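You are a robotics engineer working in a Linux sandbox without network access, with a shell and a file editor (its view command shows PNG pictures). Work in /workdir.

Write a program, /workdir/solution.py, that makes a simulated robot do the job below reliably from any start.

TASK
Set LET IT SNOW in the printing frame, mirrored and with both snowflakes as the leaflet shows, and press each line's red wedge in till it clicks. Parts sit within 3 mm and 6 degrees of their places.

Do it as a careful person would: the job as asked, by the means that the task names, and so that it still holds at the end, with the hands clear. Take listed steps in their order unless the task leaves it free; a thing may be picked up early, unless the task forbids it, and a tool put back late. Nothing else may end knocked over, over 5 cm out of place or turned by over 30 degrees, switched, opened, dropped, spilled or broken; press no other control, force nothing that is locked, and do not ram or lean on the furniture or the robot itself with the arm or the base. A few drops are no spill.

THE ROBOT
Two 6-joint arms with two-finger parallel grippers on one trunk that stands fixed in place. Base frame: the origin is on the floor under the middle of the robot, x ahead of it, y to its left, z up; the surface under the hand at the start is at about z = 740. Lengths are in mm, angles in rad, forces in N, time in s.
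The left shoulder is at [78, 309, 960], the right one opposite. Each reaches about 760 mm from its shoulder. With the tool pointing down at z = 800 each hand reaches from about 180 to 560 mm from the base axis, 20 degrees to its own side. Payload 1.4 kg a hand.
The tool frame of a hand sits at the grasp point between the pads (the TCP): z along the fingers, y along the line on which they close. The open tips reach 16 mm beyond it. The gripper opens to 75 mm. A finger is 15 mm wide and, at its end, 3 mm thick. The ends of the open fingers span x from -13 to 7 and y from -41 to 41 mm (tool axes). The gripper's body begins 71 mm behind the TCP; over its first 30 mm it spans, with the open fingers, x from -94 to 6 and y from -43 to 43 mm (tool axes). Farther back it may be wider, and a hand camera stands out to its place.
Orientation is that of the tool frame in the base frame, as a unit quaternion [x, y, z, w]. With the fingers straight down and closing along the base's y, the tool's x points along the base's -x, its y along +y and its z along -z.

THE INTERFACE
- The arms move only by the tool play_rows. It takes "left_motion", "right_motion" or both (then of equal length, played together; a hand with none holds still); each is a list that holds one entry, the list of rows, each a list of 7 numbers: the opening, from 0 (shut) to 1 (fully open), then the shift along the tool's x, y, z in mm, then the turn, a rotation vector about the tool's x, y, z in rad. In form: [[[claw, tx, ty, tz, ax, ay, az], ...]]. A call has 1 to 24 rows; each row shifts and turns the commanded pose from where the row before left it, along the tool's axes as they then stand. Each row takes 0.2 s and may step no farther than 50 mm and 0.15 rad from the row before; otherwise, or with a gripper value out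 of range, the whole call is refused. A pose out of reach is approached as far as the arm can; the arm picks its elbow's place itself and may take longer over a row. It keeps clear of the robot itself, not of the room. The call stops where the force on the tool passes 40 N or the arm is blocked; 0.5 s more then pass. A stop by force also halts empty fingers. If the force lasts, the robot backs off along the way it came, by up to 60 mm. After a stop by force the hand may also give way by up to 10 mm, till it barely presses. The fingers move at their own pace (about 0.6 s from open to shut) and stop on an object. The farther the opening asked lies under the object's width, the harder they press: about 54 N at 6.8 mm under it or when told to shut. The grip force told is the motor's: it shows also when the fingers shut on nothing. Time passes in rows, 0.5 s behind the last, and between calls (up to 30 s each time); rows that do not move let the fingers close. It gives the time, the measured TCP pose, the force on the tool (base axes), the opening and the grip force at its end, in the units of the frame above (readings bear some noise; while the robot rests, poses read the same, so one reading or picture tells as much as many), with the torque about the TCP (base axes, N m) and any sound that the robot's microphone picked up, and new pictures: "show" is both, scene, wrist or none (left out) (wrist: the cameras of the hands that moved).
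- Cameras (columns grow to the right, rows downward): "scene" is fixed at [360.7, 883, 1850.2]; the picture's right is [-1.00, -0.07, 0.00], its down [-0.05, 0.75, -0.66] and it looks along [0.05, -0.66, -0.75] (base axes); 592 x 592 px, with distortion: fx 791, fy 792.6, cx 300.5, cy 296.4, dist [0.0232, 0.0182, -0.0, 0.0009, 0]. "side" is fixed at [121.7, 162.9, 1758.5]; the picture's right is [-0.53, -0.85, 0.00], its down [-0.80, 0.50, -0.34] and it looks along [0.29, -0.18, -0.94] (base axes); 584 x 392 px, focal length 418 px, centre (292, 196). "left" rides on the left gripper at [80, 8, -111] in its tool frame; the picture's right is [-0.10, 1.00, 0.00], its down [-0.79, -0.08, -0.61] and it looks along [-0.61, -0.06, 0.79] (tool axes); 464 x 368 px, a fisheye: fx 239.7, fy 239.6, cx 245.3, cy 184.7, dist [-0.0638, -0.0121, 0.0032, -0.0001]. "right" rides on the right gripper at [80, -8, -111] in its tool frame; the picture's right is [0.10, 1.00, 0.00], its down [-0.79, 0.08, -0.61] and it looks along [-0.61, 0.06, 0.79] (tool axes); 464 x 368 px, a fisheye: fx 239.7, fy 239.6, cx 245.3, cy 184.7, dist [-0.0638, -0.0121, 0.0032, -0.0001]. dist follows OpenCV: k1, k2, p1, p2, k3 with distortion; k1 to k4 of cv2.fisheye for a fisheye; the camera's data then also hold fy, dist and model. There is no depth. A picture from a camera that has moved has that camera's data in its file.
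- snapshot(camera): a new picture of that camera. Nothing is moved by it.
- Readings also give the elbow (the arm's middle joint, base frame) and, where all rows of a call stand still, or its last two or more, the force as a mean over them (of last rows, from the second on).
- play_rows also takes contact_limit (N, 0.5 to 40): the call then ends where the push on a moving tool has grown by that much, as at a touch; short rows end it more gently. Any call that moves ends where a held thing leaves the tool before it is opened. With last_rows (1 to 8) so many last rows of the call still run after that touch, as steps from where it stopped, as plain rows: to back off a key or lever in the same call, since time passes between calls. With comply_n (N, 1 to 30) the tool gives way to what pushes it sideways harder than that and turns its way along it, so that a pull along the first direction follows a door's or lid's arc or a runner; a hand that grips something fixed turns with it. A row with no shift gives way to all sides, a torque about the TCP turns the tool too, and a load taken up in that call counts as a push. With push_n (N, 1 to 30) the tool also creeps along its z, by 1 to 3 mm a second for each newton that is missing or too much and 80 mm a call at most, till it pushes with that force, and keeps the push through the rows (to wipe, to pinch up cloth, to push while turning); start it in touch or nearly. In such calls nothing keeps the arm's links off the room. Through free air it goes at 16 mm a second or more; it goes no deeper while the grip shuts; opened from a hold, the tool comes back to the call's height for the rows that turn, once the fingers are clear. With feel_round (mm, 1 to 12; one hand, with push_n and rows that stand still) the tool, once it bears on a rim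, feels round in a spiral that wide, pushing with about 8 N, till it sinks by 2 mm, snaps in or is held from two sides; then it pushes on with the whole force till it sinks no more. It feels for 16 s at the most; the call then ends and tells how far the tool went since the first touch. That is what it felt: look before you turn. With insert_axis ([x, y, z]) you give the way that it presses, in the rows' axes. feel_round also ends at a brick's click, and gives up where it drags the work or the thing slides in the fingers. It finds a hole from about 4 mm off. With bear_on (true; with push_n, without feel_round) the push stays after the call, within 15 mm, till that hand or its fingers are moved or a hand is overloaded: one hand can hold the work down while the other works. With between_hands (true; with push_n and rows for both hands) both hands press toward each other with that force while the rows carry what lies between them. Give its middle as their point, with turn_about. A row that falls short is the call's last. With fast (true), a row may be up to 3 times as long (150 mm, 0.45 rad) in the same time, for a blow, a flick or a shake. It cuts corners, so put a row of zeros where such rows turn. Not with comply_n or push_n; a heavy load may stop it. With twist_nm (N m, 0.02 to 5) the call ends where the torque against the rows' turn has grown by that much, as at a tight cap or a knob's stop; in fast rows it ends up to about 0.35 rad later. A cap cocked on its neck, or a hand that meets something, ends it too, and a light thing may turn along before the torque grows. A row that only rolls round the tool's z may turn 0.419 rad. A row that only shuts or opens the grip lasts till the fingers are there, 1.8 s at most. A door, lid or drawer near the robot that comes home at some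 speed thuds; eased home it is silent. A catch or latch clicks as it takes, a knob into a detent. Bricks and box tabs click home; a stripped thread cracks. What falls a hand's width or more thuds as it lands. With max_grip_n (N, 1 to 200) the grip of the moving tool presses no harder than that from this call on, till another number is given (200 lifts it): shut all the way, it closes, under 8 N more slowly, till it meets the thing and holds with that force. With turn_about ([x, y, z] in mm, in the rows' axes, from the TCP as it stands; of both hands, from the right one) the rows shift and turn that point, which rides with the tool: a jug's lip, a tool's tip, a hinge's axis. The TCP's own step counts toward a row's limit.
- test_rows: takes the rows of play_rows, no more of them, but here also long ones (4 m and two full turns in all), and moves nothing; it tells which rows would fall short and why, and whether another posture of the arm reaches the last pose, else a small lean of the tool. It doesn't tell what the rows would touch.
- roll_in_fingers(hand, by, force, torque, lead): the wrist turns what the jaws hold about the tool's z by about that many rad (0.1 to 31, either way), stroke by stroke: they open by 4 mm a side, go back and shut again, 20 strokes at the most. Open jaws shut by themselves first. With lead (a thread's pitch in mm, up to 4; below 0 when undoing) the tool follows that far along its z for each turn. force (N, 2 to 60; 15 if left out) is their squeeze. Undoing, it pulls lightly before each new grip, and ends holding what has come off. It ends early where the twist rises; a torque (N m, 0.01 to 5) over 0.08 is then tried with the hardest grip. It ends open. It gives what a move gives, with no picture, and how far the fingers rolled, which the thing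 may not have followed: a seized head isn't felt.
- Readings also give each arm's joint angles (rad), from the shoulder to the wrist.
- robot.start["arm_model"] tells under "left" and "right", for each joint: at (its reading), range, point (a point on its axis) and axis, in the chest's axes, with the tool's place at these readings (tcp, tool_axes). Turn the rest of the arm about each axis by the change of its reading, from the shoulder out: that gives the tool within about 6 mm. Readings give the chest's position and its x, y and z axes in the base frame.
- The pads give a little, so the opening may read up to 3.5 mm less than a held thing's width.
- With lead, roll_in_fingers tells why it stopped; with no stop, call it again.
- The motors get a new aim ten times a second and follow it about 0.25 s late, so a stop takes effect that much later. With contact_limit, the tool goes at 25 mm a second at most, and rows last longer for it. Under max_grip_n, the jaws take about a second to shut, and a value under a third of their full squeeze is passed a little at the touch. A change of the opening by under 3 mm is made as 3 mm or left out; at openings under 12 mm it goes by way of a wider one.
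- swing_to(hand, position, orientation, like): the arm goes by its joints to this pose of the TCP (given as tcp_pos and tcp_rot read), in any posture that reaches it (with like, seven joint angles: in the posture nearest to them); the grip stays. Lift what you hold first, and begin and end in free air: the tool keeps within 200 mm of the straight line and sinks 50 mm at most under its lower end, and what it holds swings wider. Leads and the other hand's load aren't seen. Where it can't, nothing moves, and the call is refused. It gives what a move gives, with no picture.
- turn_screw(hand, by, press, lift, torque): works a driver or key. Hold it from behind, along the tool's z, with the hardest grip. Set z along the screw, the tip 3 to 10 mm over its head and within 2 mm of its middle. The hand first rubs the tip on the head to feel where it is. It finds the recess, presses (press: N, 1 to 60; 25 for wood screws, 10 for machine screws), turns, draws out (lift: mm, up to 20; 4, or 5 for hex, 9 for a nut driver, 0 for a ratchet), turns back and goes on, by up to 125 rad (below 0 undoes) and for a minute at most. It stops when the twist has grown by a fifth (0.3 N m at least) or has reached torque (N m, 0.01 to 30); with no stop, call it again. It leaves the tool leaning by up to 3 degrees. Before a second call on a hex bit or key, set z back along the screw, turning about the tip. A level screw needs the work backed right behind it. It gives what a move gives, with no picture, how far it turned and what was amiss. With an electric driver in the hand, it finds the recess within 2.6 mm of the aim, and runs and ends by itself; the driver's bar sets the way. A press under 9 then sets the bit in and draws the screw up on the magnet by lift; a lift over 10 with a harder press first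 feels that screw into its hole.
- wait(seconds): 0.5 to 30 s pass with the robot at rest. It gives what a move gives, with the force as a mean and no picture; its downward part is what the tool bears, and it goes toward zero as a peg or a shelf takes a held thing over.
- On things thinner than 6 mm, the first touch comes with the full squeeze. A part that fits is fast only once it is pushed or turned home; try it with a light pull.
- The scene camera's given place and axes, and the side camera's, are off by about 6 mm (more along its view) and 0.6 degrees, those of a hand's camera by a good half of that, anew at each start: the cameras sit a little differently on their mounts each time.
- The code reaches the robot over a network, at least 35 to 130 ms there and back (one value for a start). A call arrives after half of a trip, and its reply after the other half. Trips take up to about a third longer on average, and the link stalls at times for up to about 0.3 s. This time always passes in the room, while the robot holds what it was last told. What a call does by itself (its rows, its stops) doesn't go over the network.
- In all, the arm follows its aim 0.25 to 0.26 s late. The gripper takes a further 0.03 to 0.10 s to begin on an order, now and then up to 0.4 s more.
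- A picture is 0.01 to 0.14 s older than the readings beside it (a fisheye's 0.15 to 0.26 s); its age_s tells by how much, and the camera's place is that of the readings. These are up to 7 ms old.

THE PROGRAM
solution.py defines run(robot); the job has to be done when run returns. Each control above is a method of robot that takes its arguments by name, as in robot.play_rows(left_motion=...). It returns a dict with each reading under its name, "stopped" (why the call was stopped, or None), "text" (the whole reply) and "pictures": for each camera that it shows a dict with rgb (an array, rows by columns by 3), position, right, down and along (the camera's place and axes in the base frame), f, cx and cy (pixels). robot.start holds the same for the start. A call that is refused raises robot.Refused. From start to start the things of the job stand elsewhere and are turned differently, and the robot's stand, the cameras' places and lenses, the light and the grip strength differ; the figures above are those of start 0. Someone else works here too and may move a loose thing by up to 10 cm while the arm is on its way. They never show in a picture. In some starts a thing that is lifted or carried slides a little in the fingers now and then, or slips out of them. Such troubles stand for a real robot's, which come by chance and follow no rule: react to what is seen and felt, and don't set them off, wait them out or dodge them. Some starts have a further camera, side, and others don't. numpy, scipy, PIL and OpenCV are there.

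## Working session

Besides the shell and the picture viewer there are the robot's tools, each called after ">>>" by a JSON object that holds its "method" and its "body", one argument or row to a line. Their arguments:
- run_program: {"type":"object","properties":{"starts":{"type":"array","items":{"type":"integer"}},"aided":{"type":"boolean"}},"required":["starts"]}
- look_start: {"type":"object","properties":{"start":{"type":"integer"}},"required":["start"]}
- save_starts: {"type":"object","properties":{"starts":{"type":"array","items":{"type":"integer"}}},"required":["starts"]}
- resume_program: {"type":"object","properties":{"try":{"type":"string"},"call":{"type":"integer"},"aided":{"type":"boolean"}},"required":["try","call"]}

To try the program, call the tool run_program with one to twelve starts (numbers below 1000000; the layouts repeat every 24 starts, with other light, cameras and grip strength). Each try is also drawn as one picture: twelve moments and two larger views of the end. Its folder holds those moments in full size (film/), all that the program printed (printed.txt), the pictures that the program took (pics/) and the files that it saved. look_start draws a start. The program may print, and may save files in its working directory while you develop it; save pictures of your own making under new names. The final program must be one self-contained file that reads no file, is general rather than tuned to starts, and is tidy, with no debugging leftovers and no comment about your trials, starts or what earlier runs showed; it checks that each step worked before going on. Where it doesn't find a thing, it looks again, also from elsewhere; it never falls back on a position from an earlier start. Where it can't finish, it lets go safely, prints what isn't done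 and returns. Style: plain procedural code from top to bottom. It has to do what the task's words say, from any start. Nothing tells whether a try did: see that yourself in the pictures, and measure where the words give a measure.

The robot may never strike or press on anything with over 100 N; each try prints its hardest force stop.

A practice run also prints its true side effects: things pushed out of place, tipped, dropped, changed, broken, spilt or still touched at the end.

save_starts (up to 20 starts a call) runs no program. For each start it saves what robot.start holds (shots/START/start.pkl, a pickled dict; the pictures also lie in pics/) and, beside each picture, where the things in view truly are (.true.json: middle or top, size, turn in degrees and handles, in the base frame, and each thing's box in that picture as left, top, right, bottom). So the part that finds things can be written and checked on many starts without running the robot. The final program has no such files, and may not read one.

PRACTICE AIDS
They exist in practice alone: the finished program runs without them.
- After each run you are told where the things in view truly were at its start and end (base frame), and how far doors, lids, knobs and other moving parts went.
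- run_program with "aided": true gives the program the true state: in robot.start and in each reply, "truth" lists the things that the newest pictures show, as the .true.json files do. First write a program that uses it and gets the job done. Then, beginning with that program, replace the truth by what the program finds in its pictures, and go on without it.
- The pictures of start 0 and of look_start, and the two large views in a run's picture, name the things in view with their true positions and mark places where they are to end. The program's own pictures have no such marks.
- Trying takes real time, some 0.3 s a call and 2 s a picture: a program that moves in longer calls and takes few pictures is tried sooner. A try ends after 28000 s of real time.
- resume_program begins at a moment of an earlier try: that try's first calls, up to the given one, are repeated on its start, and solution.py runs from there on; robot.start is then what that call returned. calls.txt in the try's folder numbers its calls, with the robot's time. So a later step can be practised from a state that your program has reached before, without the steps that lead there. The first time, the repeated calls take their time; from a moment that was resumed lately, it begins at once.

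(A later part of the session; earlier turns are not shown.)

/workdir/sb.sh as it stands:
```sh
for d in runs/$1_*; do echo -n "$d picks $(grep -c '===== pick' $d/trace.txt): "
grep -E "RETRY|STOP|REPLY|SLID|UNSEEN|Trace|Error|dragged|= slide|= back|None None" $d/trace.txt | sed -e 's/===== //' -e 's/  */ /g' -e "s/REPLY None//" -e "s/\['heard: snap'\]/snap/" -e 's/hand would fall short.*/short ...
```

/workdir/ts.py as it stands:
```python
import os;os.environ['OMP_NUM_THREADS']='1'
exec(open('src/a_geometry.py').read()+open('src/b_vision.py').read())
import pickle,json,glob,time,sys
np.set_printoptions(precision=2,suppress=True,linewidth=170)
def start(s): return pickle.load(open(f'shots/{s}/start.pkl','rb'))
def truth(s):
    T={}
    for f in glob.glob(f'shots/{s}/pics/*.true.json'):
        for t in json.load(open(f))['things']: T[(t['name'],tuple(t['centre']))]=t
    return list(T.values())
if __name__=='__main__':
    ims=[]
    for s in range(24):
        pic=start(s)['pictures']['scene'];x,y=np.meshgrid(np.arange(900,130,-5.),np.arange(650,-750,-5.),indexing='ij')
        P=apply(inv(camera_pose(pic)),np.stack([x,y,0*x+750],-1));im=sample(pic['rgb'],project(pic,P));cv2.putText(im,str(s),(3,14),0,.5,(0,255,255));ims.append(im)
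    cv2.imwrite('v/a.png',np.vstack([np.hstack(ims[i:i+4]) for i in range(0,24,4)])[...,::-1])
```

>>> {"method": "run_program", "body": {
  "starts": [25,24,50,41,42,43,44,45,47,37,53,56]
}}

```text
start 25: the program ran to its end; ended at 943 s after 542 calls; force stops 0; side effects: none; picture: runs/018_start25/film.png
truly, at the start (base frame, mm): printing frame middle [485.0, -47.0, 748.0], turned -4.0 degrees; letter l block middle [586.0, -268.0, 756.0], turned -108.0 degrees; letter e block middle [570.0, 145.0, 756.0], turned 92.0 degrees; letter t block middle [495.0, -360.0, 756.0], turned -105.0 degrees; blank space block middle [509.0, 85.0, 754.0], turned -84.0 degrees; letter i block middle [631.0, 205.0, 756.0], turned 6.0 degrees; letter t block middle [509.0, -306.0, 756.0], turned -103.0 degrees; snowflake block middle [573.0, 89.0, 756.0], turned -88.0 degrees; letter s block middle [633.0, -339.0, 756.0], turned 72.0 degrees; letter n block middle [567.0, 201.0, 756.0], turned -89.0 degrees; letter o block middle [524.0, -252.0, 756.0], turned -106.0 degrees; letter w block middle [634.0, 149.0, 756.0], turned 4.0 degrees; snowflake block middle [571.0, -322.0, 756.0], turned -103.0 degrees; locking wedge middle [618.0, -393.0, 754.0], turned -105.0 degrees; locking wedge middle [506.0, 141.0, 754.0], turned -87.0 degrees; snowman hat middle [455.0, 555.0, 746.0], turned -90.0 degrees
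truly, at the end (base frame, mm): printing frame middle [485.0, -47.0, 748.0], turned -4.0 degrees; letter l block middle [533.0, -26.0, 758.0], turned -4.0 degrees; letter e block middle [517.0, -25.0, 758.0], turned -4.0 degrees; letter t block middle [499.0, -24.0, 758.0], turned -4.0 degrees; blank space block middle [484.0, -23.0, 756.0], turned -4.0 degrees; letter i block middle [471.0, -22.0, 758.0], turned -4.0 degrees; letter t block middle [456.0, -21.0, 758.0], turned -4.0 degrees; snowflake block middle [438.0, -68.0, 758.0], turned 177.0 degrees; letter s block middle [524.0, -73.0, 758.0], turned -4.0 degrees; letter n block middle [505.0, -72.0, 758.0], turned -4.0 degrees; letter o block middle [486.0, -71.0, 758.0], turned 176.0 degrees; letter w block middle [462.0, -70.0, 758.0], turned -3.0 degrees; snowflake block middle [543.0, -75.0, 758.0], turned 176.0 degrees; locking wedge middle [419.0, -66.0, 756.0], turned 176.0 degrees; locking wedge middle [438.0, -20.0, 756.0], turned -4.0 degrees; shallow type tray middle [571.0, -322.0, 744.0], turned -105.0 degrees
calls 542 cpu 122 {'snapshot': 163, 'test_rows': 27, 'play_rows': 612}

start 24: the program ran to its end; ended at 836 s after 459 calls; force stops 0; side effects: none; picture: runs/018_start24/film.png
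truly, at the start (base frame, mm): printing frame middle [549.0, 32.0, 748.0], turned 3.0 degrees; letter l block middle [446.0, -175.0, 756.0], turned -76.0 degrees; letter e block middle [527.0, 266.0, 756.0], turned 91.0 degrees; letter t block middle [417.0, -301.0, 756.0], turned -73.0 degrees; blank space block middle [466.0, 207.0, 754.0], turned -85.0 degrees; letter i block middle [587.0, 326.0, 756.0], turned 6.0 degrees; letter t block middle [401.0, -247.0, 756.0], turned -71.0 degrees; snowflake block middle [530.0, 210.0, 756.0], turned -88.0 degrees; letter s block middle [523.0, -211.0, 756.0], turned 104.0 degrees; letter n block middle [523.0, 322.0, 756.0], turned -90.0 degrees; letter o block middle [385.0, -194.0, 756.0], turned -75.0 degrees; letter w block middle [590.0, 270.0, 756.0], turned 4.0 degrees; snowflake block middle [462.0, -229.0, 756.0], turned -71.0 degrees; locking wedge middle [539.0, -264.0, 754.0], turned -73.0 degrees; locking wedge middle [463.0, 263.0, 754.0], turned -87.0 degrees; shallow type tray middle [462.0, -229.0, 744.0], turned -73.0 degrees
truly, at the end (base frame, mm): printing frame middle [549.0, 32.0, 748.0], turned 3.0 degrees; letter l block middle [595.0, 58.0, 758.0], turned 3.0 degrees; letter e block middle [579.0, 57.0, 758.0], turned 3.0 degrees; letter t block middle [516.0, 54.0, 758.0], turned 3.0 degrees; blank space block middle [545.0, 56.0, 756.0], turned 3.0 degrees; letter i block middle [533.0, 55.0, 758.0], turned 3.0 degrees; letter t block middle [561.0, 57.0, 758.0], turned 3.0 degrees; snowflake block middle [611.0, 11.0, 758.0], turned 3.0 degrees; letter s block middle [591.0, 10.0, 758.0], turned -177.0 degrees; letter n block middle [573.0, 9.0, 758.0], turned 3.0 degrees; letter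 o block middle [553.0, 8.0, 758.0], turned -177.0 degrees; letter w block middle [530.0, 7.0, 758.0], turned 3.0 degrees; snowflake block middle [506.0, 6.0, 758.0], turned 3.0 degrees; locking wedge middle [486.0, 5.0, 756.0], turned 3.0 degrees; locking wedge middle [500.0, 53.0, 756.0], turned 3.0 degrees; gate post middle [485.0, 535.0, 772.0], turned -90.0 degrees
calls 459 cpu 101 {'snapshot': 154, 'test_rows': 30, 'play_rows': 570}

start 50: the program ran to its end; ended at 808 s after 456 calls; force stops 0; side effects: none; picture: runs/018_start50/film.png
truly, at the start (base frame, mm): printing frame middle [356.0, 23.0, 748.0], turned 143.0 degrees; letter l block middle [454.0, -167.0, 756.0], turned -98.0 degrees; letter e block middle [420.0, 280.0, 756.0], turned 75.0 degrees; letter t block middle [380.0, -273.0, 756.0], turned -95.0 degrees; blank space block middle [345.0, 240.0, 754.0], turned -101.0 degrees; letter i block middle [496.0, 319.0, 756.0], turned -11.0 degrees; letter t block middle [385.0, -217.0, 756.0], turned -93.0 degrees; snowflake block middle [407.0, 225.0, 756.0], turned -105.0 degrees; letter s block middle [513.0, -229.0, 756.0], turned 82.0 degrees; letter n block middle [433.0, 334.0, 756.0], turned -106.0 degrees; letter o block middle [391.0, -161.0, 756.0], turned -97.0 degrees; letter w block middle [483.0, 265.0, 756.0], turned -13.0 degrees; snowflake block middle [449.0, -223.0, 756.0], turned -93.0 degrees; locking wedge middle [507.0, -285.0, 754.0], turned -96.0 degrees; locking wedge middle [358.0, 295.0, 754.0], turned -104.0 degrees; shallow type tray middle [449.0, -223.0, 744.0], turned -96.0 degrees
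truly, at the end (base frame, mm): printing frame middle [356.0, 23.0, 748.0], turned 143.0 degrees; letter l block middle [304.0, 31.0, 758.0], turned 143.0 degrees; letter e block middle [317.0, 22.0, 758.0], turned 143.0 degrees; letter t block middle [366.0, -15.0, 758.0], turned 143.0 degrees; blank space block middle [344.0, 2.0, 756.0], turned 143.0 degrees; letter i block middle [354.0, -5.0, 758.0], turned -37.0 degrees; letter t block middle [331.0, 11.0, 758.0], turned 143.0 degrees; snowflake block middle [406.0, 16.0, 758.0], turned 143.0 degrees; letter s block middle [338.0, 66.0, 758.0], turned -36.0 degrees; letter n block middle [353.0, 55.0, 758.0], turned 143.0 degrees; letter o block middle [368.0, 43.0, 758.0], turned 143.0 degrees; letter w block middle [387.0, 30.0, 758.0], turned 143.0 degrees; snowflake block middle [322.0, 78.0, 758.0], turned 143.0 degrees; locking wedge middle [381.0, -25.0, 756.0], turned 143.0 degrees; locking wedge middle [422.0, 4.0, 756.0], turned 144.0 degrees; shallow type tray middle [420.0, 280.0, 744.0], turned -104.0 degrees
calls 456 cpu 105 {'test_rows': 35, 'snapshot': 160, 'play_rows': 534}

start 41: the program ran to its end; ended at 783 s after 441 calls; force stops 0; side effects: none; picture: runs/018_start41/film.png
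truly, at the start (base frame, mm): printing frame middle [303.0, -25.0, 748.0], turned -172.0 degrees; letter l block middle [429.0, -196.0, 756.0], turned -100.0 degrees; letter e block middle [369.0, 257.0, 756.0], turned 85.0 degrees; letter t block middle [351.0, -299.0, 756.0], turned -97.0 degrees; blank space block middle [302.0, 205.0, 754.0], turned -91.0 degrees; letter i block middle [437.0, 309.0, 756.0], turned 0.0 degrees; letter t block middle [358.0, -244.0, 756.0], turned -95.0 degrees; snowflake block middle [366.0, 201.0, 756.0], turned -95.0 degrees; letter s block middle [485.0, -260.0, 756.0], turned 80.0 degrees; letter n block middle [373.0, 312.0, 756.0], turned -96.0 degrees; letter o block middle [365.0, -188.0, 756.0], turned -99.0 degrees; letter w block middle [433.0, 253.0, 756.0], turned -3.0 degrees; snowflake block middle [421.0, -252.0, 756.0], turned -95.0 degrees; locking wedge middle [478.0, -316.0, 754.0], turned -97.0 degrees; locking wedge middle [305.0, 260.0, 754.0], turned -93.0 degrees; shallow type tray middle [421.0, -252.0, 744.0], turned -97.0 degrees
truly, at the end (base frame, mm): printing frame middle [303.0, -25.0, 748.0], turned -172.0 degrees; letter l block middle [260.0, -56.0, 758.0], turned -172.0 degrees; letter e block middle [276.0, -53.0, 758.0], turned -172.0 degrees; letter t block middle [336.0, -45.0, 758.0], turned -172.0 degrees; blank space block middle [309.0, -49.0, 756.0], turned 8.0 degrees; letter i block middle [321.0, -47.0, 758.0], turned 8.0 degrees; letter t block middle [293.0, -51.0, 758.0], turned -172.0 degrees; snowflake block middle [343.0, 5.0, 758.0], turned -172.0 degrees; letter s block middle [259.0, -7.0, 758.0], turned 8.0 degrees; letter n block middle [277.0, -5.0, 758.0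], turned -172.0 degrees; letter o block middle [297.0, -2.0, 758.0], turned -172.0 degrees; letter w block middle [320.0, 1.0, 758.0], turned -172.0 degrees; snowflake block middle [240.0, -10.0, 758.0], turned -172.0 degrees; locking wedge middle [354.0, -42.0, 756.0], turned -172.0 degrees; locking wedge middle [363.0, 8.0, 756.0], turned -172.0 degrees; gate post middle [385.0, 535.0, 772.0], turned -90.0 degrees
calls 441 cpu 110 {'snapshot': 157, 'test_rows': 29, 'play_rows': 522}

start 42: the program ran to its end; ended at 763 s after 437 calls; force stops 0; side effects: none; picture: runs/018_start42/film.png
truly, at the start (base frame, mm): printing frame middle [373.0, -8.0, 748.0], turned -22.0 degrees; letter l block middle [314.0, -222.0, 756.0], turned -99.0 degrees; letter e block middle [347.0, 210.0, 756.0], turned 94.0 degrees; letter t block middle [239.0, -328.0, 756.0], turned -95.0 degrees; blank space block middle [289.0, 147.0, 754.0], turned -82.0 degrees; letter i block middle [404.0, 272.0, 756.0], turned 9.0 degrees; letter t block middle [245.0, -272.0, 756.0], turned -93.0 degrees; snowflake block middle [353.0, 154.0, 756.0], turned -85.0 degrees; letter s block middle [372.0, -285.0, 756.0], turned 81.0 degrees; letter n block middle [341.0, 265.0, 756.0], turned -87.0 degrees; letter o block middle [250.0, -216.0, 756.0], turned -97.0 degrees; letter w block middle [410.0, 217.0, 756.0], turned 7.0 degrees; snowflake block middle [309.0, -278.0, 756.0], turned -93.0 degrees; locking wedge middle [367.0, -340.0, 754.0], turned -96.0 degrees; locking wedge middle [283.0, 203.0, 754.0], turned -84.0 degrees; letter h block middle [378.0, -229.0, 756.0], turned -96.0 degrees
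truly, at the end (base frame, mm): printing frame middle [373.0, -8.0, 748.0], turned -22.0 degrees; letter l block middle [426.0, -2.0, 758.0], turned -22.0 degrees; letter e block middle [411.0, 3.0, 758.0], turned -22.0 degrees; letter t block middle [354.0, 26.0, 758.0], turned -22.0 degrees; blank space block middle [380.0, 16.0, 756.0], turned -22.0 degrees; letter i block middle [368.0, 20.0, 758.0], turned -22.0 degrees; letter t block middle [395.0, 10.0, 758.0], turned -22.0 degrees; snowflake block middle [324.0, -14.0, 758.0], turned -21.0 degrees; letter s block middle [402.0, -45.0, 758.0], turned -22.0 degrees; letter n block middle [385.0, -38.0, 758.0], turned -22.0 degrees; letter o block middle [367.0, -31.0, 758.0], turned 158.0 degrees; letter w block middle [346.0, -23.0, 758.0], turned -22.0 degrees; snowflake block middle [421.0, -52.0, 758.0], turned 158.0 degrees; locking wedge middle [338.0, 32.0, 756.0], turned -22.0 degrees; locking wedge middle [305.0, -6.0, 756.0], turned -21.0 degrees; gate post middle [385.0, 485.0, 772.0], turned -90.0 degrees
calls 437 cpu 101 {'snapshot': 145, 'play_rows': 531, 'test_rows': 25}

start 43: the program ran to its end; ended at 896 s after 519 calls; force stops 0; side effects: none; picture: runs/018_start43/film.png
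truly, at the start (base frame, mm): printing frame middle [396.0, -56.0, 748.0], turned -177.0 degrees; letter l block middle [440.0, -210.0, 756.0], turned -106.0 degrees; letter e block middle [368.0, 158.0, 756.0], turned 86.0 degrees; letter t block middle [352.0, -305.0, 756.0], turned -103.0 degrees; blank space block middle [302.0, 105.0, 754.0], turned -90.0 degrees; letter i block middle [434.0, 212.0, 756.0], turned 1.0 degrees; letter t block middle [365.0, -250.0, 756.0], turned -101.0 degrees; snowflake block middle [366.0, 102.0, 756.0], turned -94.0 degrees; letter s block middle [490.0, -279.0, 756.0], turned 74.0 degrees; letter n block middle [371.0, 214.0, 756.0], turned -95.0 degrees; letter o block middle [378.0, -196.0, 756.0], turned -104.0 degrees; letter w block middle [432.0, 156.0, 756.0], turned -1.0 degrees; snowflake block middle [427.0, -265.0, 756.0], turned -101.0 degrees; locking wedge middle [477.0, -334.0, 754.0], turned -103.0 degrees; locking wedge middle [304.0, 161.0, 754.0], turned -92.0 degrees; letter a block middle [430.0, 100.0, 756.0], turned -90.0 degrees
truly, at the end (base frame, mm): printing frame middle [396.0, -56.0, 748.0], turned -177.0 degrees; letter l block middle [350.0, -83.0, 758.0], turned -177.0 degrees; letter e block middle [366.0, -81.0, 758.0], turned -177.0 degrees; letter t block middle [427.0, -79.0, 758.0], turned -177.0 degrees; blank space block middle [399.0, -80.0, 756.0], turned -177.0 degrees; letter i block middle [412.0, -79.0, 758.0], turned 3.0 degrees; letter t block middle [384.0, -80.0, 758.0], turned -177.0 degrees; snowflake block middle [438.0, -30.0, 758.0], turned -177.0 degrees; letter s block middle [354.0, -34.0, 758.0], turned 3.0 degrees; letter n block middle [372.0, -33.0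, 758.0], turned -177.0 degrees; letter o block middle [391.0, -32.0, 758.0], turned -177.0 degrees; letter w block middle [414.0, -31.0, 758.0], turned -177.0 degrees; snowflake block middle [334.0, -35.0, 758.0], turned -177.0 degrees; locking wedge middle [445.0, -78.0, 756.0], turned -177.0 degrees; locking wedge middle [458.0, -29.0, 756.0], turned 3.0 degrees; gate post middle [385.0, 435.0, 772.0], turned -90.0 degrees
calls 519 cpu 139 {'play_rows': 572, 'test_rows': 40, 'snapshot': 168}

start 44: the program ran to its end; ended at 709 s after 346 calls; force stops 0; side effects: none; picture: runs/018_start44/film.png
truly, at the start (base frame, mm): printing frame middle [472.0, -23.0, 748.0], turned -145.0 degrees; letter l block middle [452.0, -219.0, 756.0], turned -69.0 degrees; letter e block middle [409.0, 234.0, 756.0], turned 119.0 degrees; letter t block middle [439.0, -347.0, 756.0], turned -66.0 degrees; blank space block middle [382.0, 153.0, 754.0], turned -57.0 degrees; letter i block middle [435.0, 315.0, 756.0], turned 34.0 degrees; letter t block middle [416.0, -296.0, 756.0], turned -64.0 degrees; snowflake block middle [437.0, 186.0, 756.0], turned -61.0 degrees; letter s block middle [533.0, -244.0, 756.0], turned 111.0 degrees; letter n block middle [380.0, 282.0, 756.0], turned -62.0 degrees; letter o block middle [393.0, -244.0, 756.0], turned -68.0 degrees; letter w block middle [464.0, 267.0, 756.0], turned 31.0 degrees; snowflake block middle [475.0, -270.0, 756.0], turned -64.0 degrees; locking wedge middle [556.0, -295.0, 754.0], turned -66.0 degrees; locking wedge middle [354.0, 202.0, 754.0], turned -59.0 degrees; shallow type tray middle [475.0, -270.0, 744.0], turned -66.0 degrees
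truly, at the end (base frame, mm): printing frame middle [472.0, -23.0, 748.0], turned -145.0 degrees; letter l block middle [447.0, -70.0, 758.0], turned -145.0 degrees; letter e block middle [461.0, -61.0, 758.0], turned -145.0 degrees; letter t block middle [439.0, -347.0, 756.0], turned -66.0 degrees; blank space block middle [395.0, 80.0, 750.0], turned -134.0 degrees; letter i block middle [435.0, 315.0, 756.0], turned 34.0 degrees; letter t block middle [475.0, -51.0, 758.0], turned -145.0 degrees; snowflake block middle [437.0, 186.0, 756.0], turned -61.0 degrees; letter s block middle [533.0, -244.0, 756.0], turned 111.0 degrees; letter n block middle [380.0, 282.0, 756.0], turned -62.0 degrees; letter o block middle [393.0, -244.0, 756.0], turned -68.0 degrees; letter w block middle [464.0, 267.0, 756.0], turned 31.0 degrees; snowflake block middle [475.0, -270.0, 756.0], turned -64.0 degrees; locking wedge middle [556.0, -295.0, 754.0], turned -66.0 degrees; locking wedge middle [354.0, 202.0, 754.0], turned -59.0 degrees; gate post middle [435.0, 485.0, 772.0], turned -90.0 degrees
Not done: line 1 from place 4 on, and line 2.
calls 346 cpu 185 {'play_rows': 354, 'test_rows': 71, 'snapshot': 134}

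start 45: the program ran to its end; ended at 729 s after 439 calls; force stops 0; side effects: none; picture: runs/018_start45/film.png
truly, at the start (base frame, mm): printing frame middle [413.0, -26.0, 748.0], turned -4.0 degrees; letter l block middle [359.0, -222.0, 756.0], turned -63.0 degrees; letter e block middle [342.0, 211.0, 756.0], turned 64.0 degrees; letter t block middle [359.0, -351.0, 756.0], turned -60.0 degrees; blank space block middle [261.0, 187.0, 754.0], turned -112.0 degrees; letter i block middle [424.0, 235.0, 756.0], turned -22.0 degrees; letter t block middle [331.0, -302.0, 756.0], turned -58.0 degrees; snowflake block middle [319.0, 160.0, 756.0], turned -116.0 degrees; letter s block middle [443.0, -239.0, 756.0], turned 117.0 degrees; letter n block middle [366.0, 262.0, 756.0], turned -117.0 degrees; letter o block middle [304.0, -254.0, 756.0], turned -62.0 degrees; letter w block middle [401.0, 184.0, 756.0], turned -24.0 degrees; snowflake block middle [387.0, -271.0, 756.0], turned -58.0 degrees; locking wedge middle [470.0, -288.0, 754.0], turned -60.0 degrees; locking wedge middle [284.0, 237.0, 754.0], turned -115.0 degrees; letter a block middle [377.0, 133.0, 756.0], turned -113.0 degrees
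truly, at the end (base frame, mm): printing frame middle [413.0, -26.0, 748.0], turned -4.0 degrees; letter l block middle [462.0, -5.0, 758.0], turned -4.0 degrees; letter e block middle [446.0, -4.0, 758.0], turned -4.0 degrees; letter t block middle [385.0, 1.0, 758.0], turned -4.0 degrees; blank space block middle [413.0, -2.0, 756.0], turned 176.0 degrees; letter i block middle [400.0, 0.0, 758.0], turned -5.0 degrees; letter t block middle [428.0, -3.0, 758.0], turned -4.0 degrees; snowflake block middle [367.0, -46.0, 758.0], turned 176.0 degrees; letter s block middle [452.0, -53.0, 758.0], turned 176.0 degrees; letter n block middle [434.0, -51.0, 758.0], turned 176.0 degrees; letter o block middle [415.0, -50.0, 758.0], turned -4.0 degrees; letter w block middle [392.0, -48.0, 758.0], turned -4.0 degrees; snowflake block middle [472.0, -54.0, 758.0], turned -4.0 degrees; locking wedge middle [368.0, 2.0, 756.0], turned -4.0 degrees; locking wedge middle [348.0, -45.0, 756.0], turned -4.0 degrees; shallow type tray middle [387.0, -271.0, 744.0], turned -60.0 degrees
calls 439 cpu 95 {'test_rows': 22, 'play_rows': 500, 'snapshot': 145}

start 47: the program ran to its end; ended at 906 s after 514 calls; force stops 0; side effects: none; picture: runs/018_start47/film.png
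truly, at the start (base frame, mm): printing frame middle [357.0, -60.0, 748.0], turned 177.0 degrees; letter l block middle [435.0, -284.0, 756.0], turned -112.0 degrees; letter e block middle [416.0, 159.0, 756.0], turned 101.0 degrees; letter t block middle [338.0, -369.0, 756.0], turned -109.0 degrees; blank space block middle [366.0, 90.0, 754.0], turned -75.0 degrees; letter i block middle [467.0, 227.0, 756.0], turned 15.0 degrees; letter t block middle [356.0, -316.0, 756.0], turned -106.0 degrees; snowflake block middle [429.0, 104.0, 756.0], turned -79.0 degrees; letter s block middle [477.0, -357.0, 756.0], turned 68.0 degrees; letter n block middle [404.0, 214.0, 756.0], turned -80.0 degrees; letter o block middle [374.0, -263.0, 756.0], turned -110.0 degrees; letter w block middle [479.0, 173.0, 756.0], turned 13.0 degrees; snowflake block middle [417.0, -337.0, 756.0], turned -106.0 degrees; locking wedge middle [459.0, -410.0, 754.0], turned -109.0 degrees; locking wedge middle [354.0, 145.0, 754.0], turned -78.0 degrees; gate post middle [435.0, 435.0, 772.0], turned -90.0 degrees
truly, at the end (base frame, mm): printing frame middle [357.0, -60.0, 748.0], turned 177.0 degrees; letter l block middle [308.0, -81.0, 758.0], turned 177.0 degrees; letter e block middle [325.0, -82.0, 758.0], turned 177.0 degrees; letter t block middle [385.0, -86.0, 758.0], turned 177.0 degrees; blank space block middle [358.0, -84.0, 756.0], turned -3.0 degrees; letter i block middle [370.0, -85.0, 758.0], turned -3.0 degrees; letter t block middle [342.0, -83.0, 758.0], turned 177.0 degrees; snowflake block middle [402.0, -38.0, 758.0], turned -3.0 degrees; letter s block middle [317.0, -34.0, 758.0], turned 177.0 degrees; letter n block middle [336.0, -35.0, 758.0],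 turned -3.0 degrees; letter o block middle [355.0, -36.0, 758.0], turned 177.0 degrees; letter w block middle [378.0, -37.0, 758.0], turned 177.0 degrees; snowflake block middle [298.0, -32.0, 758.0], turned 177.0 degrees; locking wedge middle [403.0, -87.0, 756.0], turned 177.0 degrees; locking wedge middle [422.0, -40.0, 756.0], turned -3.0 degrees; gate post middle [435.0, 435.0, 772.0], turned -90.0 degrees
calls 514 cpu 142 {'play_rows': 596, 'snapshot': 171, 'test_rows': 43}

start 37: the program ran to its end; ended at 1133 s after 735 calls; force stops 0; side effects: none; picture: runs/018_start37/film.png
truly, at the start (base frame, mm): printing frame middle [403.0, -232.0, 748.0], turned -172.0 degrees; letter l block middle [320.0, -433.0, 756.0], turned -146.0 degrees; letter e block middle [680.0, -158.0, 756.0], turned 58.0 degrees; letter t block middle [191.0, -448.0, 756.0], turned -143.0 degrees; blank space block middle [597.0, -173.0, 754.0], turned -119.0 degrees; letter i block middle [764.0, -142.0, 756.0], turned -28.0 degrees; letter t block middle [236.0, -415.0, 756.0], turned -141.0 degrees; snowflake block middle [652.0, -206.0, 756.0], turned -122.0 degrees; letter s block middle [313.0, -518.0, 756.0], turned 34.0 degrees; letter n block middle [709.0, -110.0, 756.0], turned -124.0 degrees; letter o block middle [281.0, -381.0, 756.0], turned -145.0 degrees; letter w block middle [735.0, -190.0, 756.0], turned -30.0 degrees; snowflake block middle [274.0, -466.0, 756.0], turned -141.0 degrees; locking wedge middle [267.0, -551.0, 754.0], turned -144.0 degrees; locking wedge middle [625.0, -125.0, 754.0], turned -121.0 degrees; letter h block middle [358.0, -484.0, 756.0], turned -144.0 degrees
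truly, at the end (base frame, mm): printing frame middle [403.0, -232.0, 748.0], turned -172.0 degrees; letter l block middle [359.0, -262.0, 758.0], turned -172.0 degrees; letter e block middle [376.0, -260.0, 758.0], turned -172.0 degrees; letter t block middle [436.0, -252.0, 758.0], turned -172.0 degrees; blank space block middle [408.0, -256.0, 756.0], turned -172.0 degrees; letter i block middle [421.0, -254.0, 758.0], turned 8.0 degrees; letter t block middle [393.0, -258.0, 758.0], turned -172.0 degrees; snowflake block middle [443.0, -202.0, 758.0], turned -172.0 degrees; letter s block middle [359.0, -213.0, 758.0], turned 8.0 degrees; letter n block middle [378.0, -212.0, 758.0], turned -172.0 degrees; letter o block middle [397.0, -209.0, 758.0], turned -172.0 degrees; letter w block middle [420.0, -205.0, 758.0], turned -172.0 degrees; snowflake block middle [340.0, -216.0, 758.0], turned -172.0 degrees; locking wedge middle [454.0, -250.0, 756.0], turned 5.0 degrees; locking wedge middle [463.0, -200.0, 756.0], turned -172.0 degrees; shallow type tray middle [274.0, -466.0, 744.0], turned -144.0 degrees
calls 727 cpu 155 {'play_rows': 744, 'test_rows': 50, 'snapshot': 198, 'swing_to': 1}

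start 53: the program ran to its end; ended at 932 s after 541 calls; force stops 0; side effects: none; picture: runs/018_start53/film.png
truly, at the start (base frame, mm): printing frame middle [488.0, 20.0, 748.0], turned 78.0 degrees; letter l block middle [434.0, -153.0, 756.0], turned -91.0 degrees; letter e block middle [487.0, 294.0, 756.0], turned 82.0 degrees; letter t block middle [373.0, -267.0, 756.0], turned -88.0 degrees; blank space block middle [418.0, 246.0, 754.0], turned -94.0 degrees; letter i block middle [557.0, 343.0, 756.0], turned -3.0 degrees; letter t block middle [371.0, -211.0, 756.0], turned -86.0 degrees; snowflake block middle [481.0, 239.0, 756.0], turned -98.0 degrees; letter s block middle [499.0, -206.0, 756.0], turned 89.0 degrees; letter n block middle [493.0, 350.0, 756.0], turned -99.0 degrees; letter o block middle [370.0, -155.0, 756.0], turned -89.0 degrees; letter w block middle [551.0, 287.0, 756.0], turned -5.0 degrees; snowflake block middle [435.0, -209.0, 756.0], turned -86.0 degrees; locking wedge middle [501.0, -262.0, 754.0], turned -88.0 degrees; locking wedge middle [424.0, 301.0, 754.0], turned -96.0 degrees; shallow type tray middle [435.0, -209.0, 744.0], turned -88.0 degrees
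truly, at the end (base frame, mm): printing frame middle [488.0, 20.0, 748.0], turned 78.0 degrees; letter l block middle [475.0, 71.0, 758.0], turned 78.0 degrees; letter e block middle [471.0, 55.0, 758.0], turned 78.0 degrees; letter t block middle [468.0, 38.0, 758.0], turned 78.0 degrees; blank space block middle [464.0, 23.0, 756.0], turned 78.0 degrees; letter i block middle [461.0, 10.0, 758.0], turned -102.0 degrees; letter t block middle [458.0, -6.0, 758.0], turned 77.0 degrees; snowflake block middle [524.0, 74.0, 758.0], turned 78.0 degrees; letter s block middle [521.0, 55.0, 758.0], turned 78.0 degrees; letter n block middle [516.0, 37.0, 758.0], turned -102.0 degrees; letter o block middle [512.0, 18.0, 758.0], turned -102.0 degrees; letter w block middle [508.0, -5.0, 758.0], turned 78.0 degrees; snowflake block middle [502.0, -28.0, 758.0], turned -103.0 degrees; locking wedge middle [455.0, -22.0, 756.0], turned -102.0 degrees; locking wedge middle [498.0, -48.0, 756.0], turned -102.0 degrees; shallow type tray middle [487.0, 294.0, 744.0], turned -96.0 degrees
calls 541 cpu 136 {'test_rows': 36, 'snapshot': 167, 'play_rows': 610}

start 56: the program ran to its end; ended at 1009 s after 585 calls; force stops 0; side effects: none; picture: runs/018_start56/film.png
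truly, at the start (base frame, mm): printing frame middle [553.0, -20.0, 748.0], turned -12.0 degrees; letter l block middle [588.0, -245.0, 756.0], turned -104.0 degrees; letter e block middle [535.0, 228.0, 756.0], turned 109.0 degrees; letter t block middle [503.0, -342.0, 756.0], turned -101.0 degrees; blank space block middle [495.0, 153.0, 754.0], turned -67.0 degrees; letter i block middle [576.0, 302.0, 756.0], turned 24.0 degrees; letter t block middle [514.0, -287.0, 756.0], turned -99.0 degrees; snowflake block middle [555.0, 175.0, 756.0], turned -71.0 degrees; letter s block middle [639.0, -312.0, 756.0], turned 76.0 degrees; letter n block middle [516.0, 280.0, 756.0], turned -72.0 degrees; letter o block middle [525.0, -232.0, 756.0], turned -103.0 degrees; letter w block middle [595.0, 250.0, 756.0], turned 21.0 degrees; snowflake block middle [577.0, -299.0, 756.0], turned -99.0 degrees; locking wedge middle [628.0, -367.0, 754.0], turned -101.0 degrees; locking wedge middle [476.0, 205.0, 754.0], turned -69.0 degrees; snowman hat middle [455.0, 605.0, 746.0], turned -90.0 degrees
truly, at the end (base frame, mm): printing frame middle [553.0, -20.0, 748.0], turned -12.0 degrees; letter l block middle [605.0, -6.0, 758.0], turned -12.0 degrees; letter e block middle [589.0, -3.0, 758.0], turned -12.0 degrees; letter t block middle [529.0, 10.0, 758.0], turned -13.0 degrees; blank space block middle [556.0, 4.0, 756.0], turned -13.0 degrees; letter i block middle [544.0, 7.0, 758.0], turned -13.0 degrees; letter t block middle [571.0, 1.0, 758.0], turned -12.0 degrees; snowflake block middle [505.0, -34.0, 758.0], turned -12.0 degrees; letter s block middle [588.0, -52.0, 758.0], turned -12.0 degrees; letter n block middle [570.0, -48.0, 758.0], turned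 -12.0 degrees; letter o block middle [551.0, -44.0, 758.0], turned 168.0 degrees; letter w block middle [529.0, -39.0, 758.0], turned -12.0 degrees; snowflake block middle [607.0, -57.0, 758.0], turned 168.0 degrees; locking wedge middle [485.0, -29.0, 756.0], turned 167.0 degrees; locking wedge middle [512.0, 14.0, 756.0], turned -12.0 degrees; shallow type tray middle [535.0, 228.0, 744.0], turned -69.0 degrees
calls 585 cpu 129 {'snapshot': 165, 'test_rows': 30, 'play_rows': 653}
```

```bash
cd /workdir && bash sb.sh 018; awk -F'[][]' '$2>=135 && $2<=260' runs/018_start44/trace.txt | cut -c1-230 | head -90
```

```text
runs/018_start24 picks 15: [1]  ['head pan, tilt: [-0.096, 1.058]'];[3]  ['head pan, tilt: [-0.096, 1.058]'];[5]  ['head pan, tilt: [-0.096, 1.058]'];[9]  ['head pan, tilt: [-0.096, 1.058]'];[10]  ['head pan, tilt: [-0.096, 1.058]'];[12]  ['head pan, tilt: [-0.096, 1.058]'];[14]  ['head pan, tilt: [-0.096, 1.058]'];[19]  ['head pan, tilt: [-0.096, 1.058]'];[22]  ['head pan, tilt: [-0.096, 1.058]'];[25]  ['head pan, tilt: [-0.096, 1.058]'];[27]  ['head pan, tilt: [-0.096, 1.058]'];[28]  ['head pan, tilt: [-0.096, 1.058]'];[30]  ['head pan, tilt: [-0.096, 1.058]'];[33]  ['head pan, tilt: [-0.096, 1.058]'];[36]  ['head pan, tilt: [-0.096, 1.058]'];[38]  ['head pan, tilt: [-0.096, 1.058]'];[40]  ['head pan, tilt: [-0.096, 1.058]'];[43]  ['head pan, tilt: [-0.096, 1.058]'];[46]  ['head pan, tilt: [-0.096, 1.058]'];[48]  ['head pan, tilt: [-0.096, 1.058]'];[50]  ['head pan, tilt: [-0.096, 1.058]'];[53]  ['head pan, tilt: [-0.096, 1.058]'];[56]  ['head pan, tilt: [-0.096, 1.058]'];[59]  ['head pan, tilt: [-0.096, 1.058]'];
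runs/018_start25 picks 19: [278]  snap;[430] SLID 1.6;[537]  snap;
runs/018_start37 picks 29: [73] slide tray 1 right [-65.36 30.47 0. 0. 0. -45. ] [2.36];[84] dragged 2.9 [-3.2 -2.2 -0.2] [ 1.08 -1.38 0.41 -0.24 -0.05 0.74];[280]  ["right short;[281]  ["right short;[282]  ["right short;[283]  ["right short;[288]  ["right hand out of reach, approached as far as the arm can: row 3 (row 3: the arm ;[288] STOP out of reach;[293]  ["right hand out of reach, approached as far as the arm can: row 2 (row 2: the arm ;[293] STOP out of reach;[295]  ["right hand out of reach, approached as far as the arm can: row 3 (row 3: the arm ;[307]  ["right hand out of reach, approached as far as the arm can: row 1 (row 1: the arm ;[307] STOP out of reach;[308]  ["right hand out of reach, approached as far as the arm can: row 8 (row 8: the arm ;[309]  ["right hand out of reach, approached as far as the arm can: row 3 (row 3: the arm ;[311]  ["right hand out of reach, approached as far as the arm can: row 1 (row 1: the arm ;[311] STOP out of reach;[318]  ["right hand out of reach, approached as far as the arm can: row 1 (row 1: the arm ;[318] STOP out of reach;[319]  ["right hand out of reach, approached as far as the arm can: row 3 (row 3: the arm ;[322]  ["right short;[324]  ["right hand out of reach, approached as far as the arm can: row 2 (row 2: the arm ;[324] STOP out of reach;[326]  ["right hand out of reach, approached as far as the arm can: row 3 (row 3: the arm ;
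runs/018_start41 picks 15: [234]  snap;[436]  snap;
runs/018_start42 picks 14: [242]  snap;[432]  snap;
runs/018_start43 picks 18: [198] pick T None None inf;[198] pick T None None inf;[304]  snap;[513]  snap;
runs/018_start44 picks 12: [236] pick _ None None inf;[236] pick _ None None inf;[290] pick _ None None inf;[290] pick _ None None inf;[344] pick _ None None inf;
runs/018_start45 picks 14: [243]  snap;[433]  snap;
runs/018_start47 picks 18: [191] pick T None None inf;[191] pick T None None inf;[296]  snap;[508]  snap;
runs/018_start50 picks 15: [234]  snap;[451]  snap;
runs/018_start53 picks 19: [264]  snap;[535]  snap;
runs/018_start56 picks 20: [327]  snap;[579]  snap;
[137] ident [ 416.88 -288.9   743.  ] [('T', 0.02, 0.83, -63, (1.0)), ('T', 0.02, 0.83, -61, (1.0))]
[137] part T11 0.83 (0.02, (3.0), ([-2.82, -1.83,  0.9 ,  0.62, -0.72,  0.71]))
[139] part T11 0.81 (0.04, (1.8), ([-0.58, -1.1 ,  1.73,  0.19, -0.18, -0.02]))
[139] pick off [  3.26   1.28 -16.24   0.58  -0.47  -0.33]
[142] part T11 0.82 (0.03, (1.9), ([-0.94,  0.28,  0.  , -0.31, -0.33, -0.35]))
[142] pick off [-0.57 -0.18  0.64  0.4  -0.34 -0.4 ]
[143] width 23.0 [-0.62  0.    0.64  0.   -0.34  0.  ]
[144] --- deliver 3.7 0
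[148] held T11 0.02 0.02 0.2
[150] put [-0.3 -0.8  3.5] [ 0.48  1.32  1.22  0.18 -0.29  0.11]
[154] part T11 0.83 (0.02, (0.9), ([ 0.87, -0.52, -1.55, -1.16, -1.  , -0.4 ]))
[154] ===== pick T T11 right 0.7
[158] ident [ 369.16 -155.14  739.59] [('T', 0.03, 0.82, 104, (1.0)), ('T', 0.03, 0.82, 104, (1.0)), ('L', 0.11, 0.73, -75, (1.0)), ('I', 0.16, 0.7, 104, (1.0))]
[158] part T11 0.81 (0.03, (0.5), ([ 0.11,  1.52, -0.51,  1.11,  0.25,  0.02]))
[160] part T11 0.82 (0.03, (1.0), ([-0.18, -0.25,  0.44,  0.67, -1.  , -0.39]))
[160] pick off [  0.03   0.68 -19.31   0.11  -0.08  -0.25]
[163] part T11 0.84 (0.03, (3.4), ([ 1.4 ,  0.28,  0.19,  0.33, -2.71,  0.24]))
[163] pick off [0.24 0.1  0.3  0.31 0.05 0.01]
[164] width 23.0 [-0.24 -0.    0.31 -0.   -0.05  0.  ]
[165] --- deliver 0.5 -1
[169] insert T over -1.6 entry -6.6 tilt 10 [ 0.61  0.99  0.93  1.04 -0.13  0.04]
[169] held T11 0.01 0.01 0.2
[169] find frame [(0.86)] ((0.2), ([-0.51,  0.65, -0.01,  0.06,  0.07, -0.12]))
[169] plate frame ((0.86), (0.2), ([-0.51,  0.65, -0.  ,  0.06,  0.08, -0.12]))
[171] plate frame ((0.88), (0.5), ([-0.02, -0.39,  0.1 , -0.12,  0.04, -0.03]))
[175] held T11 0.04 0.04 0.7
[175] plate frame ((0.88), (2.8), ([ 0.1 , -1.39, -0.05, -0.21, -0.02,  0.08]))
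[175] edge [-6.25  5.53 13.2 ] [ 8.54  0.48 -0.07] F [ 2.58 -0.86  0.7 ]
[176] edge [-3.64  4.24  8.67] [ 8.04 -0.24  0.02] F [-0.54  1.09  2.9 ]
[178] plate frame ((0.87), (2.0), ([ 0.03, -1.35, -0.87, -0.21,  0.01,  0.1 ]))
[178] edge [-0.59 -0.05  0.79] [ 0.42 -0.91  0.34] F [-5.15 -0.36  1.9 ]
[179] edge [3.37 1.64 0.96] [ 0.52 -0.75  0.33] F [4.45 0.48 0.6 ]
[183] plate frame ((0.89), (1.2), ([-0.34,  1.4 ,  0.03, -0.03,  0.06, -0.13]))
[183] part T11 0.79 (0.04, (1.9), ([-0.16, -0.22,  0.24,  0.79, -0.27,  0.73]))
[183] ===== pick _ _4 left 4.8
[187] ident [377.89 162.55 744.35] [('_', 0.02, 0.59, 124, (1.0)), ('_', 0.02, 0.59, 124, (1.0))]
[187] part _4 0.6 (0.02, (1.7), ([ 0.04,  0.34,  2.18, -0.05, -0.22,  0.6 ]))
[189] part _4 0.55 (0.02, (0.6), ([-0.68,  0.13,  0.5 , -0.53, -0.02,  0.12]))
[189] pick off [  1.86   0.9  -19.62   0.23  -0.39   0.05]
[192] part _4 0.58 (0.02, (3.3), ([ 0.42, -1.24,  0.38,  0.33,  0.09, -0.45]))
[192] pick off [ 0.15  1.61  0.58 -0.57 -0.27  0.32]
[193] width 23.0 [-0.12  0.    0.59  0.    0.27  0.  ]
[194] --- deliver 4.5 0
[197] held _4 0.09 0.09 -0.2
[199] put [-1.1  0.5  2.6] [-0.63  3.21  0.9   0.51  0.32 -0.15]
[203] part _4 0.66 (0.02, (0.6), ([ 0.15, -0.4 ,  0.22,  0.55,  1.18,  0.99]))
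[203] ===== pick _ _4 right 1.8
[208] ident [390.89  90.74 740.91] [('_', 0.02, 0.74, 47, (1.0)), ('_', 0.02, 0.74, 47, (1.0)), ('_', 0.02, 0.71, 144, (1.0)), ('_', 0.02, 0.69, 133, (1.0)), ('E', 0.02, 0.65, -45, (1.0)), ('E', 0.02, 0.65, -44, (1.0)), ('E', 0.02
[208] part _4 0.74 (0.02, (2.6), ([-0.93,  1.2 ,  4.11, -0.19, -0.86,  0.79]))
[210] part _4 0.64 (0.03, (3.2), ([-0.88,  0.57,  1.96, -0.69, -2.73,  0.33]))
[210] pick off [  0.44   0.04 -20.08  -0.09  -0.31   0.1 ]
[212] part _4 0.57 (0.04, (32.8), ([4.48, 0.92, 6.56, 1.04, 0.76, 0.48]))
[212] pick off [ 4.73 -0.11  5.32  0.04 -0.99  0.31]
[216] part _4 0.61 (0.04, (14.3), ([ 0.67,  0.56,  1.88,  0.3 , -6.71, -0.5 ]))
[216] pick off [ 0.18 -0.    2.24  0.21 -0.38 -0.19]
[222] part _4 0.6 (0.04, (19.2), ([ 0.81, -0.29,  1.21,  0.76, -8.58, -0.25]))
[222] pick off [ 2.41 -0.33  0.59  0.16 -1.16 -0.17]
[223] width 0.0 [ 2.3   0.    0.53  0.   -1.16  0.  ]
[230] find tray 1 [(0.87)] ((1.8), ([-0.17,  1.05,  3.56, -1.49, -0.47,  0.12]))
[230] plate tray 1 ((0.87), (1.7), ([-0.07,  1.11,  4.2 , -1.16, -0.45,  0.08]))
[230] part #2 0.83 (0.02, (9.1), ([-1.97, -1.5 ,  1.71, -2.74, -4.66, -0.02]))
[230] part *7 0.79 (0.05, (1.1), ([-0.37,  0.35,  0.64, -1.1 ,  0.14,  0.24]))
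[230] part A9 0.81 (0.05, (0.4), ([-0.03,  0.05,  0.29,  0.38, -0.31,  0.16]))
[230] ident [392.12  90.78 739.26] []
[230] ident [368.73  -3.05 747.2 ] [('L', 0.11, 0.63, -54, (1.0)), ('L', 0.11, 0.63, -57, (1.0)), ('E', 0.11, 0.52, -64, (1.0)), ('E', 0.14, 0.54, -54, (1.0))]
[230] ident [521.38 -28.03 770.  ] [('_', 0.06, 0.55, 126, (0.34)), ('I', 0.07, 0.54, 126, (0.35)), ('L', 0.07, 0.52, -55, (0.23)), ('L', 0.07, 0.52, 124, (0.32)), ('E', 0.07, 0.51, 124, (0.29)), ('H', 0.07, 0.5, 125, (0.25)), ('N
[230] ident [414.5   20.44 741.96] [('I', 0.09, 0.53, 123, (1.0)), ('I', 0.1, 0.53, 125, (1.0)), ('N', 0.1, 0.53, 123, (1.0)), ('H', 0.1, 0.52, 125, (1.0)), ('H', 0.1, 0.52, 123, (1.0)), ('L', 0.13, 0.52, -69, (1.0)), ('L', 0.18, 
[230] ident [492.52  88.05 748.98] [('L', 0.19, 0.59, -45, (0.73)), ('H', 0.22, 0.52, 102, (0.41)), ('N', 0.22, 0.52, 106, (0.37)), ('H', 0.23, 0.53, 99, (0.38))]
[230] ident [505.03 -37.07 770.57] [('*', 0.07, 0.43, 121, (0.36)), ('S', 0.08, 0.46, 122, (0.39)), ('T', 0.08, 0.46, -57, (0.31)), ('T', 0.08, 0.46, 122, (0.39)), ('W', 0.09, 0.46, -147, (0.28)), ('W', 0.09, 0.45, 32, (0.26))]
[230] ident [476.29  68.4  739.02] [('L', 0.13, 0.59, -49, (1.0)), ('L', 0.13, 0.59, -51, (1.0))]
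[230] ident [431.2   31.41 750.48] [('I', 0.09, 0.53, 125, (1.0)), ('N', 0.11, 0.54, 125, (1.0)), ('E', 0.11, 0.52, 126, (1.0)), ('N', 0.12, 0.53, 124, (1.0)), ('H', 0.12, 0.54, 125, (1.0)), ('E', 0.12, 0.52, 33, (1.0)), ('E', 0.1
[233] find tray 1 [(0.86)] ((4.2), ([-1.92,  4.8 ,  3.46, -0.85,  1.62, -0.69]))
[233] plate tray 1 ((0.86), (4.1), ([-1.9 ,  4.76,  3.37, -0.87,  1.57, -0.68]))
[233] part #2 0.82 (0.01, (1.2), ([-0.14,  0.25,  0.19, -1.13, -1.83, -0.08]))
[233] part *7 0.78 (0.05, (2.1), ([-0.87,  1.11,  0.81, -0.04, -0.62, -0.35]))
[233] ident [371.44 -15.26 740.91] [('I', 0.08, 0.54, 126, (1.0)), ('I', 0.08, 0.54, 125, (1.0)), ('H', 0.1, 0.5, 126, (1.0)), ('O', 0.1, 0.48, 126, (1.0)), ('N', 0.11, 0.5, 126, (1.0)), ('N', 0.12, 0.5, 126, (1.0)), ('L', 0.19, 0
[233] ident [390.65  88.98 741.98] [('_', 0.02, 0.63, 46, (1.0)), ('_', 0.02, 0.62, 46, (1.0))]
[233] ident [498.32  78.6  739.05] []
[233] ident [434.14  27.3  735.6 ] []
[233] ident [412.52  13.42 738.58] []
[233] ident [381.56  -0.95 753.  ] []
[233] ident [460.62  45.86 733.63] []
[233] ident [489.52 -13.84 741.73] []
[233] ident [357.42 126.9  744.92] []
[233] ident [475.    -0.69 762.58] [('L', 0.04, 0.58, -52, (0.97)), ('E', 0.05, 0.58, -52, (0.98)), ('E', 0.05, 0.58, -52, (0.98)), ('L', 0.05, 0.57, -51, (0.98)), ('S', 0.05, 0.55, 127, (1.0)), ('T', 0.04, 0.53, -53, (0.98)), ('T
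[236] find tray 1 [(0.85)] ((5.6), ([-1.52, -5.57,  1.7 ,  0.36, -2.61,  0.3 ]))
[236] plate tray 1 ((0.86), (4.3), ([-1.43, -5.27,  1.31,  0.25, -2.16,  0.31]))
[236] part *7 0.8 (0.04, (1.4), ([-0.96, -0.33, -0.1 , -1.67,  0.64,  0.31]))
[236] ident [493.84  85.35 748.13] [('L', 0.09, 0.62, -53, (1.0)), ('L', 0.09, 0.6, -55, (1.0)), ('E', 0.1, 0.56, -54, (1.0))]
[236] ident [391.48  88.81 739.6 ] [('_', 0.02, 0.62, 47, (1.0)), ('_', 0.02, 0.62, 47, (1.0))]
```

```bash
cd /workdir && python ov.py 018_start44 3 3 near 203 208 210 212 216 222 && cp v/a.png v/b.png; awk -F'[][]' '$2>=237' runs/018_start44/trace.txt | grep "'_'" | cut -c1-200 | head -20
```

```text
[265] ident [ 530.89 -239.89  749.05] [('S', 0.04, 0.71, 113, (1.0)), ('S', 0.04, 0.7, 113, (1.0)), ('E', 0.21, 0.66, 113, (1.0)), ('E', 0.22, 0.66, -67, (1.0)), ('L', 0.31, 0.62, 112, (1.0)), ('T', 0
```

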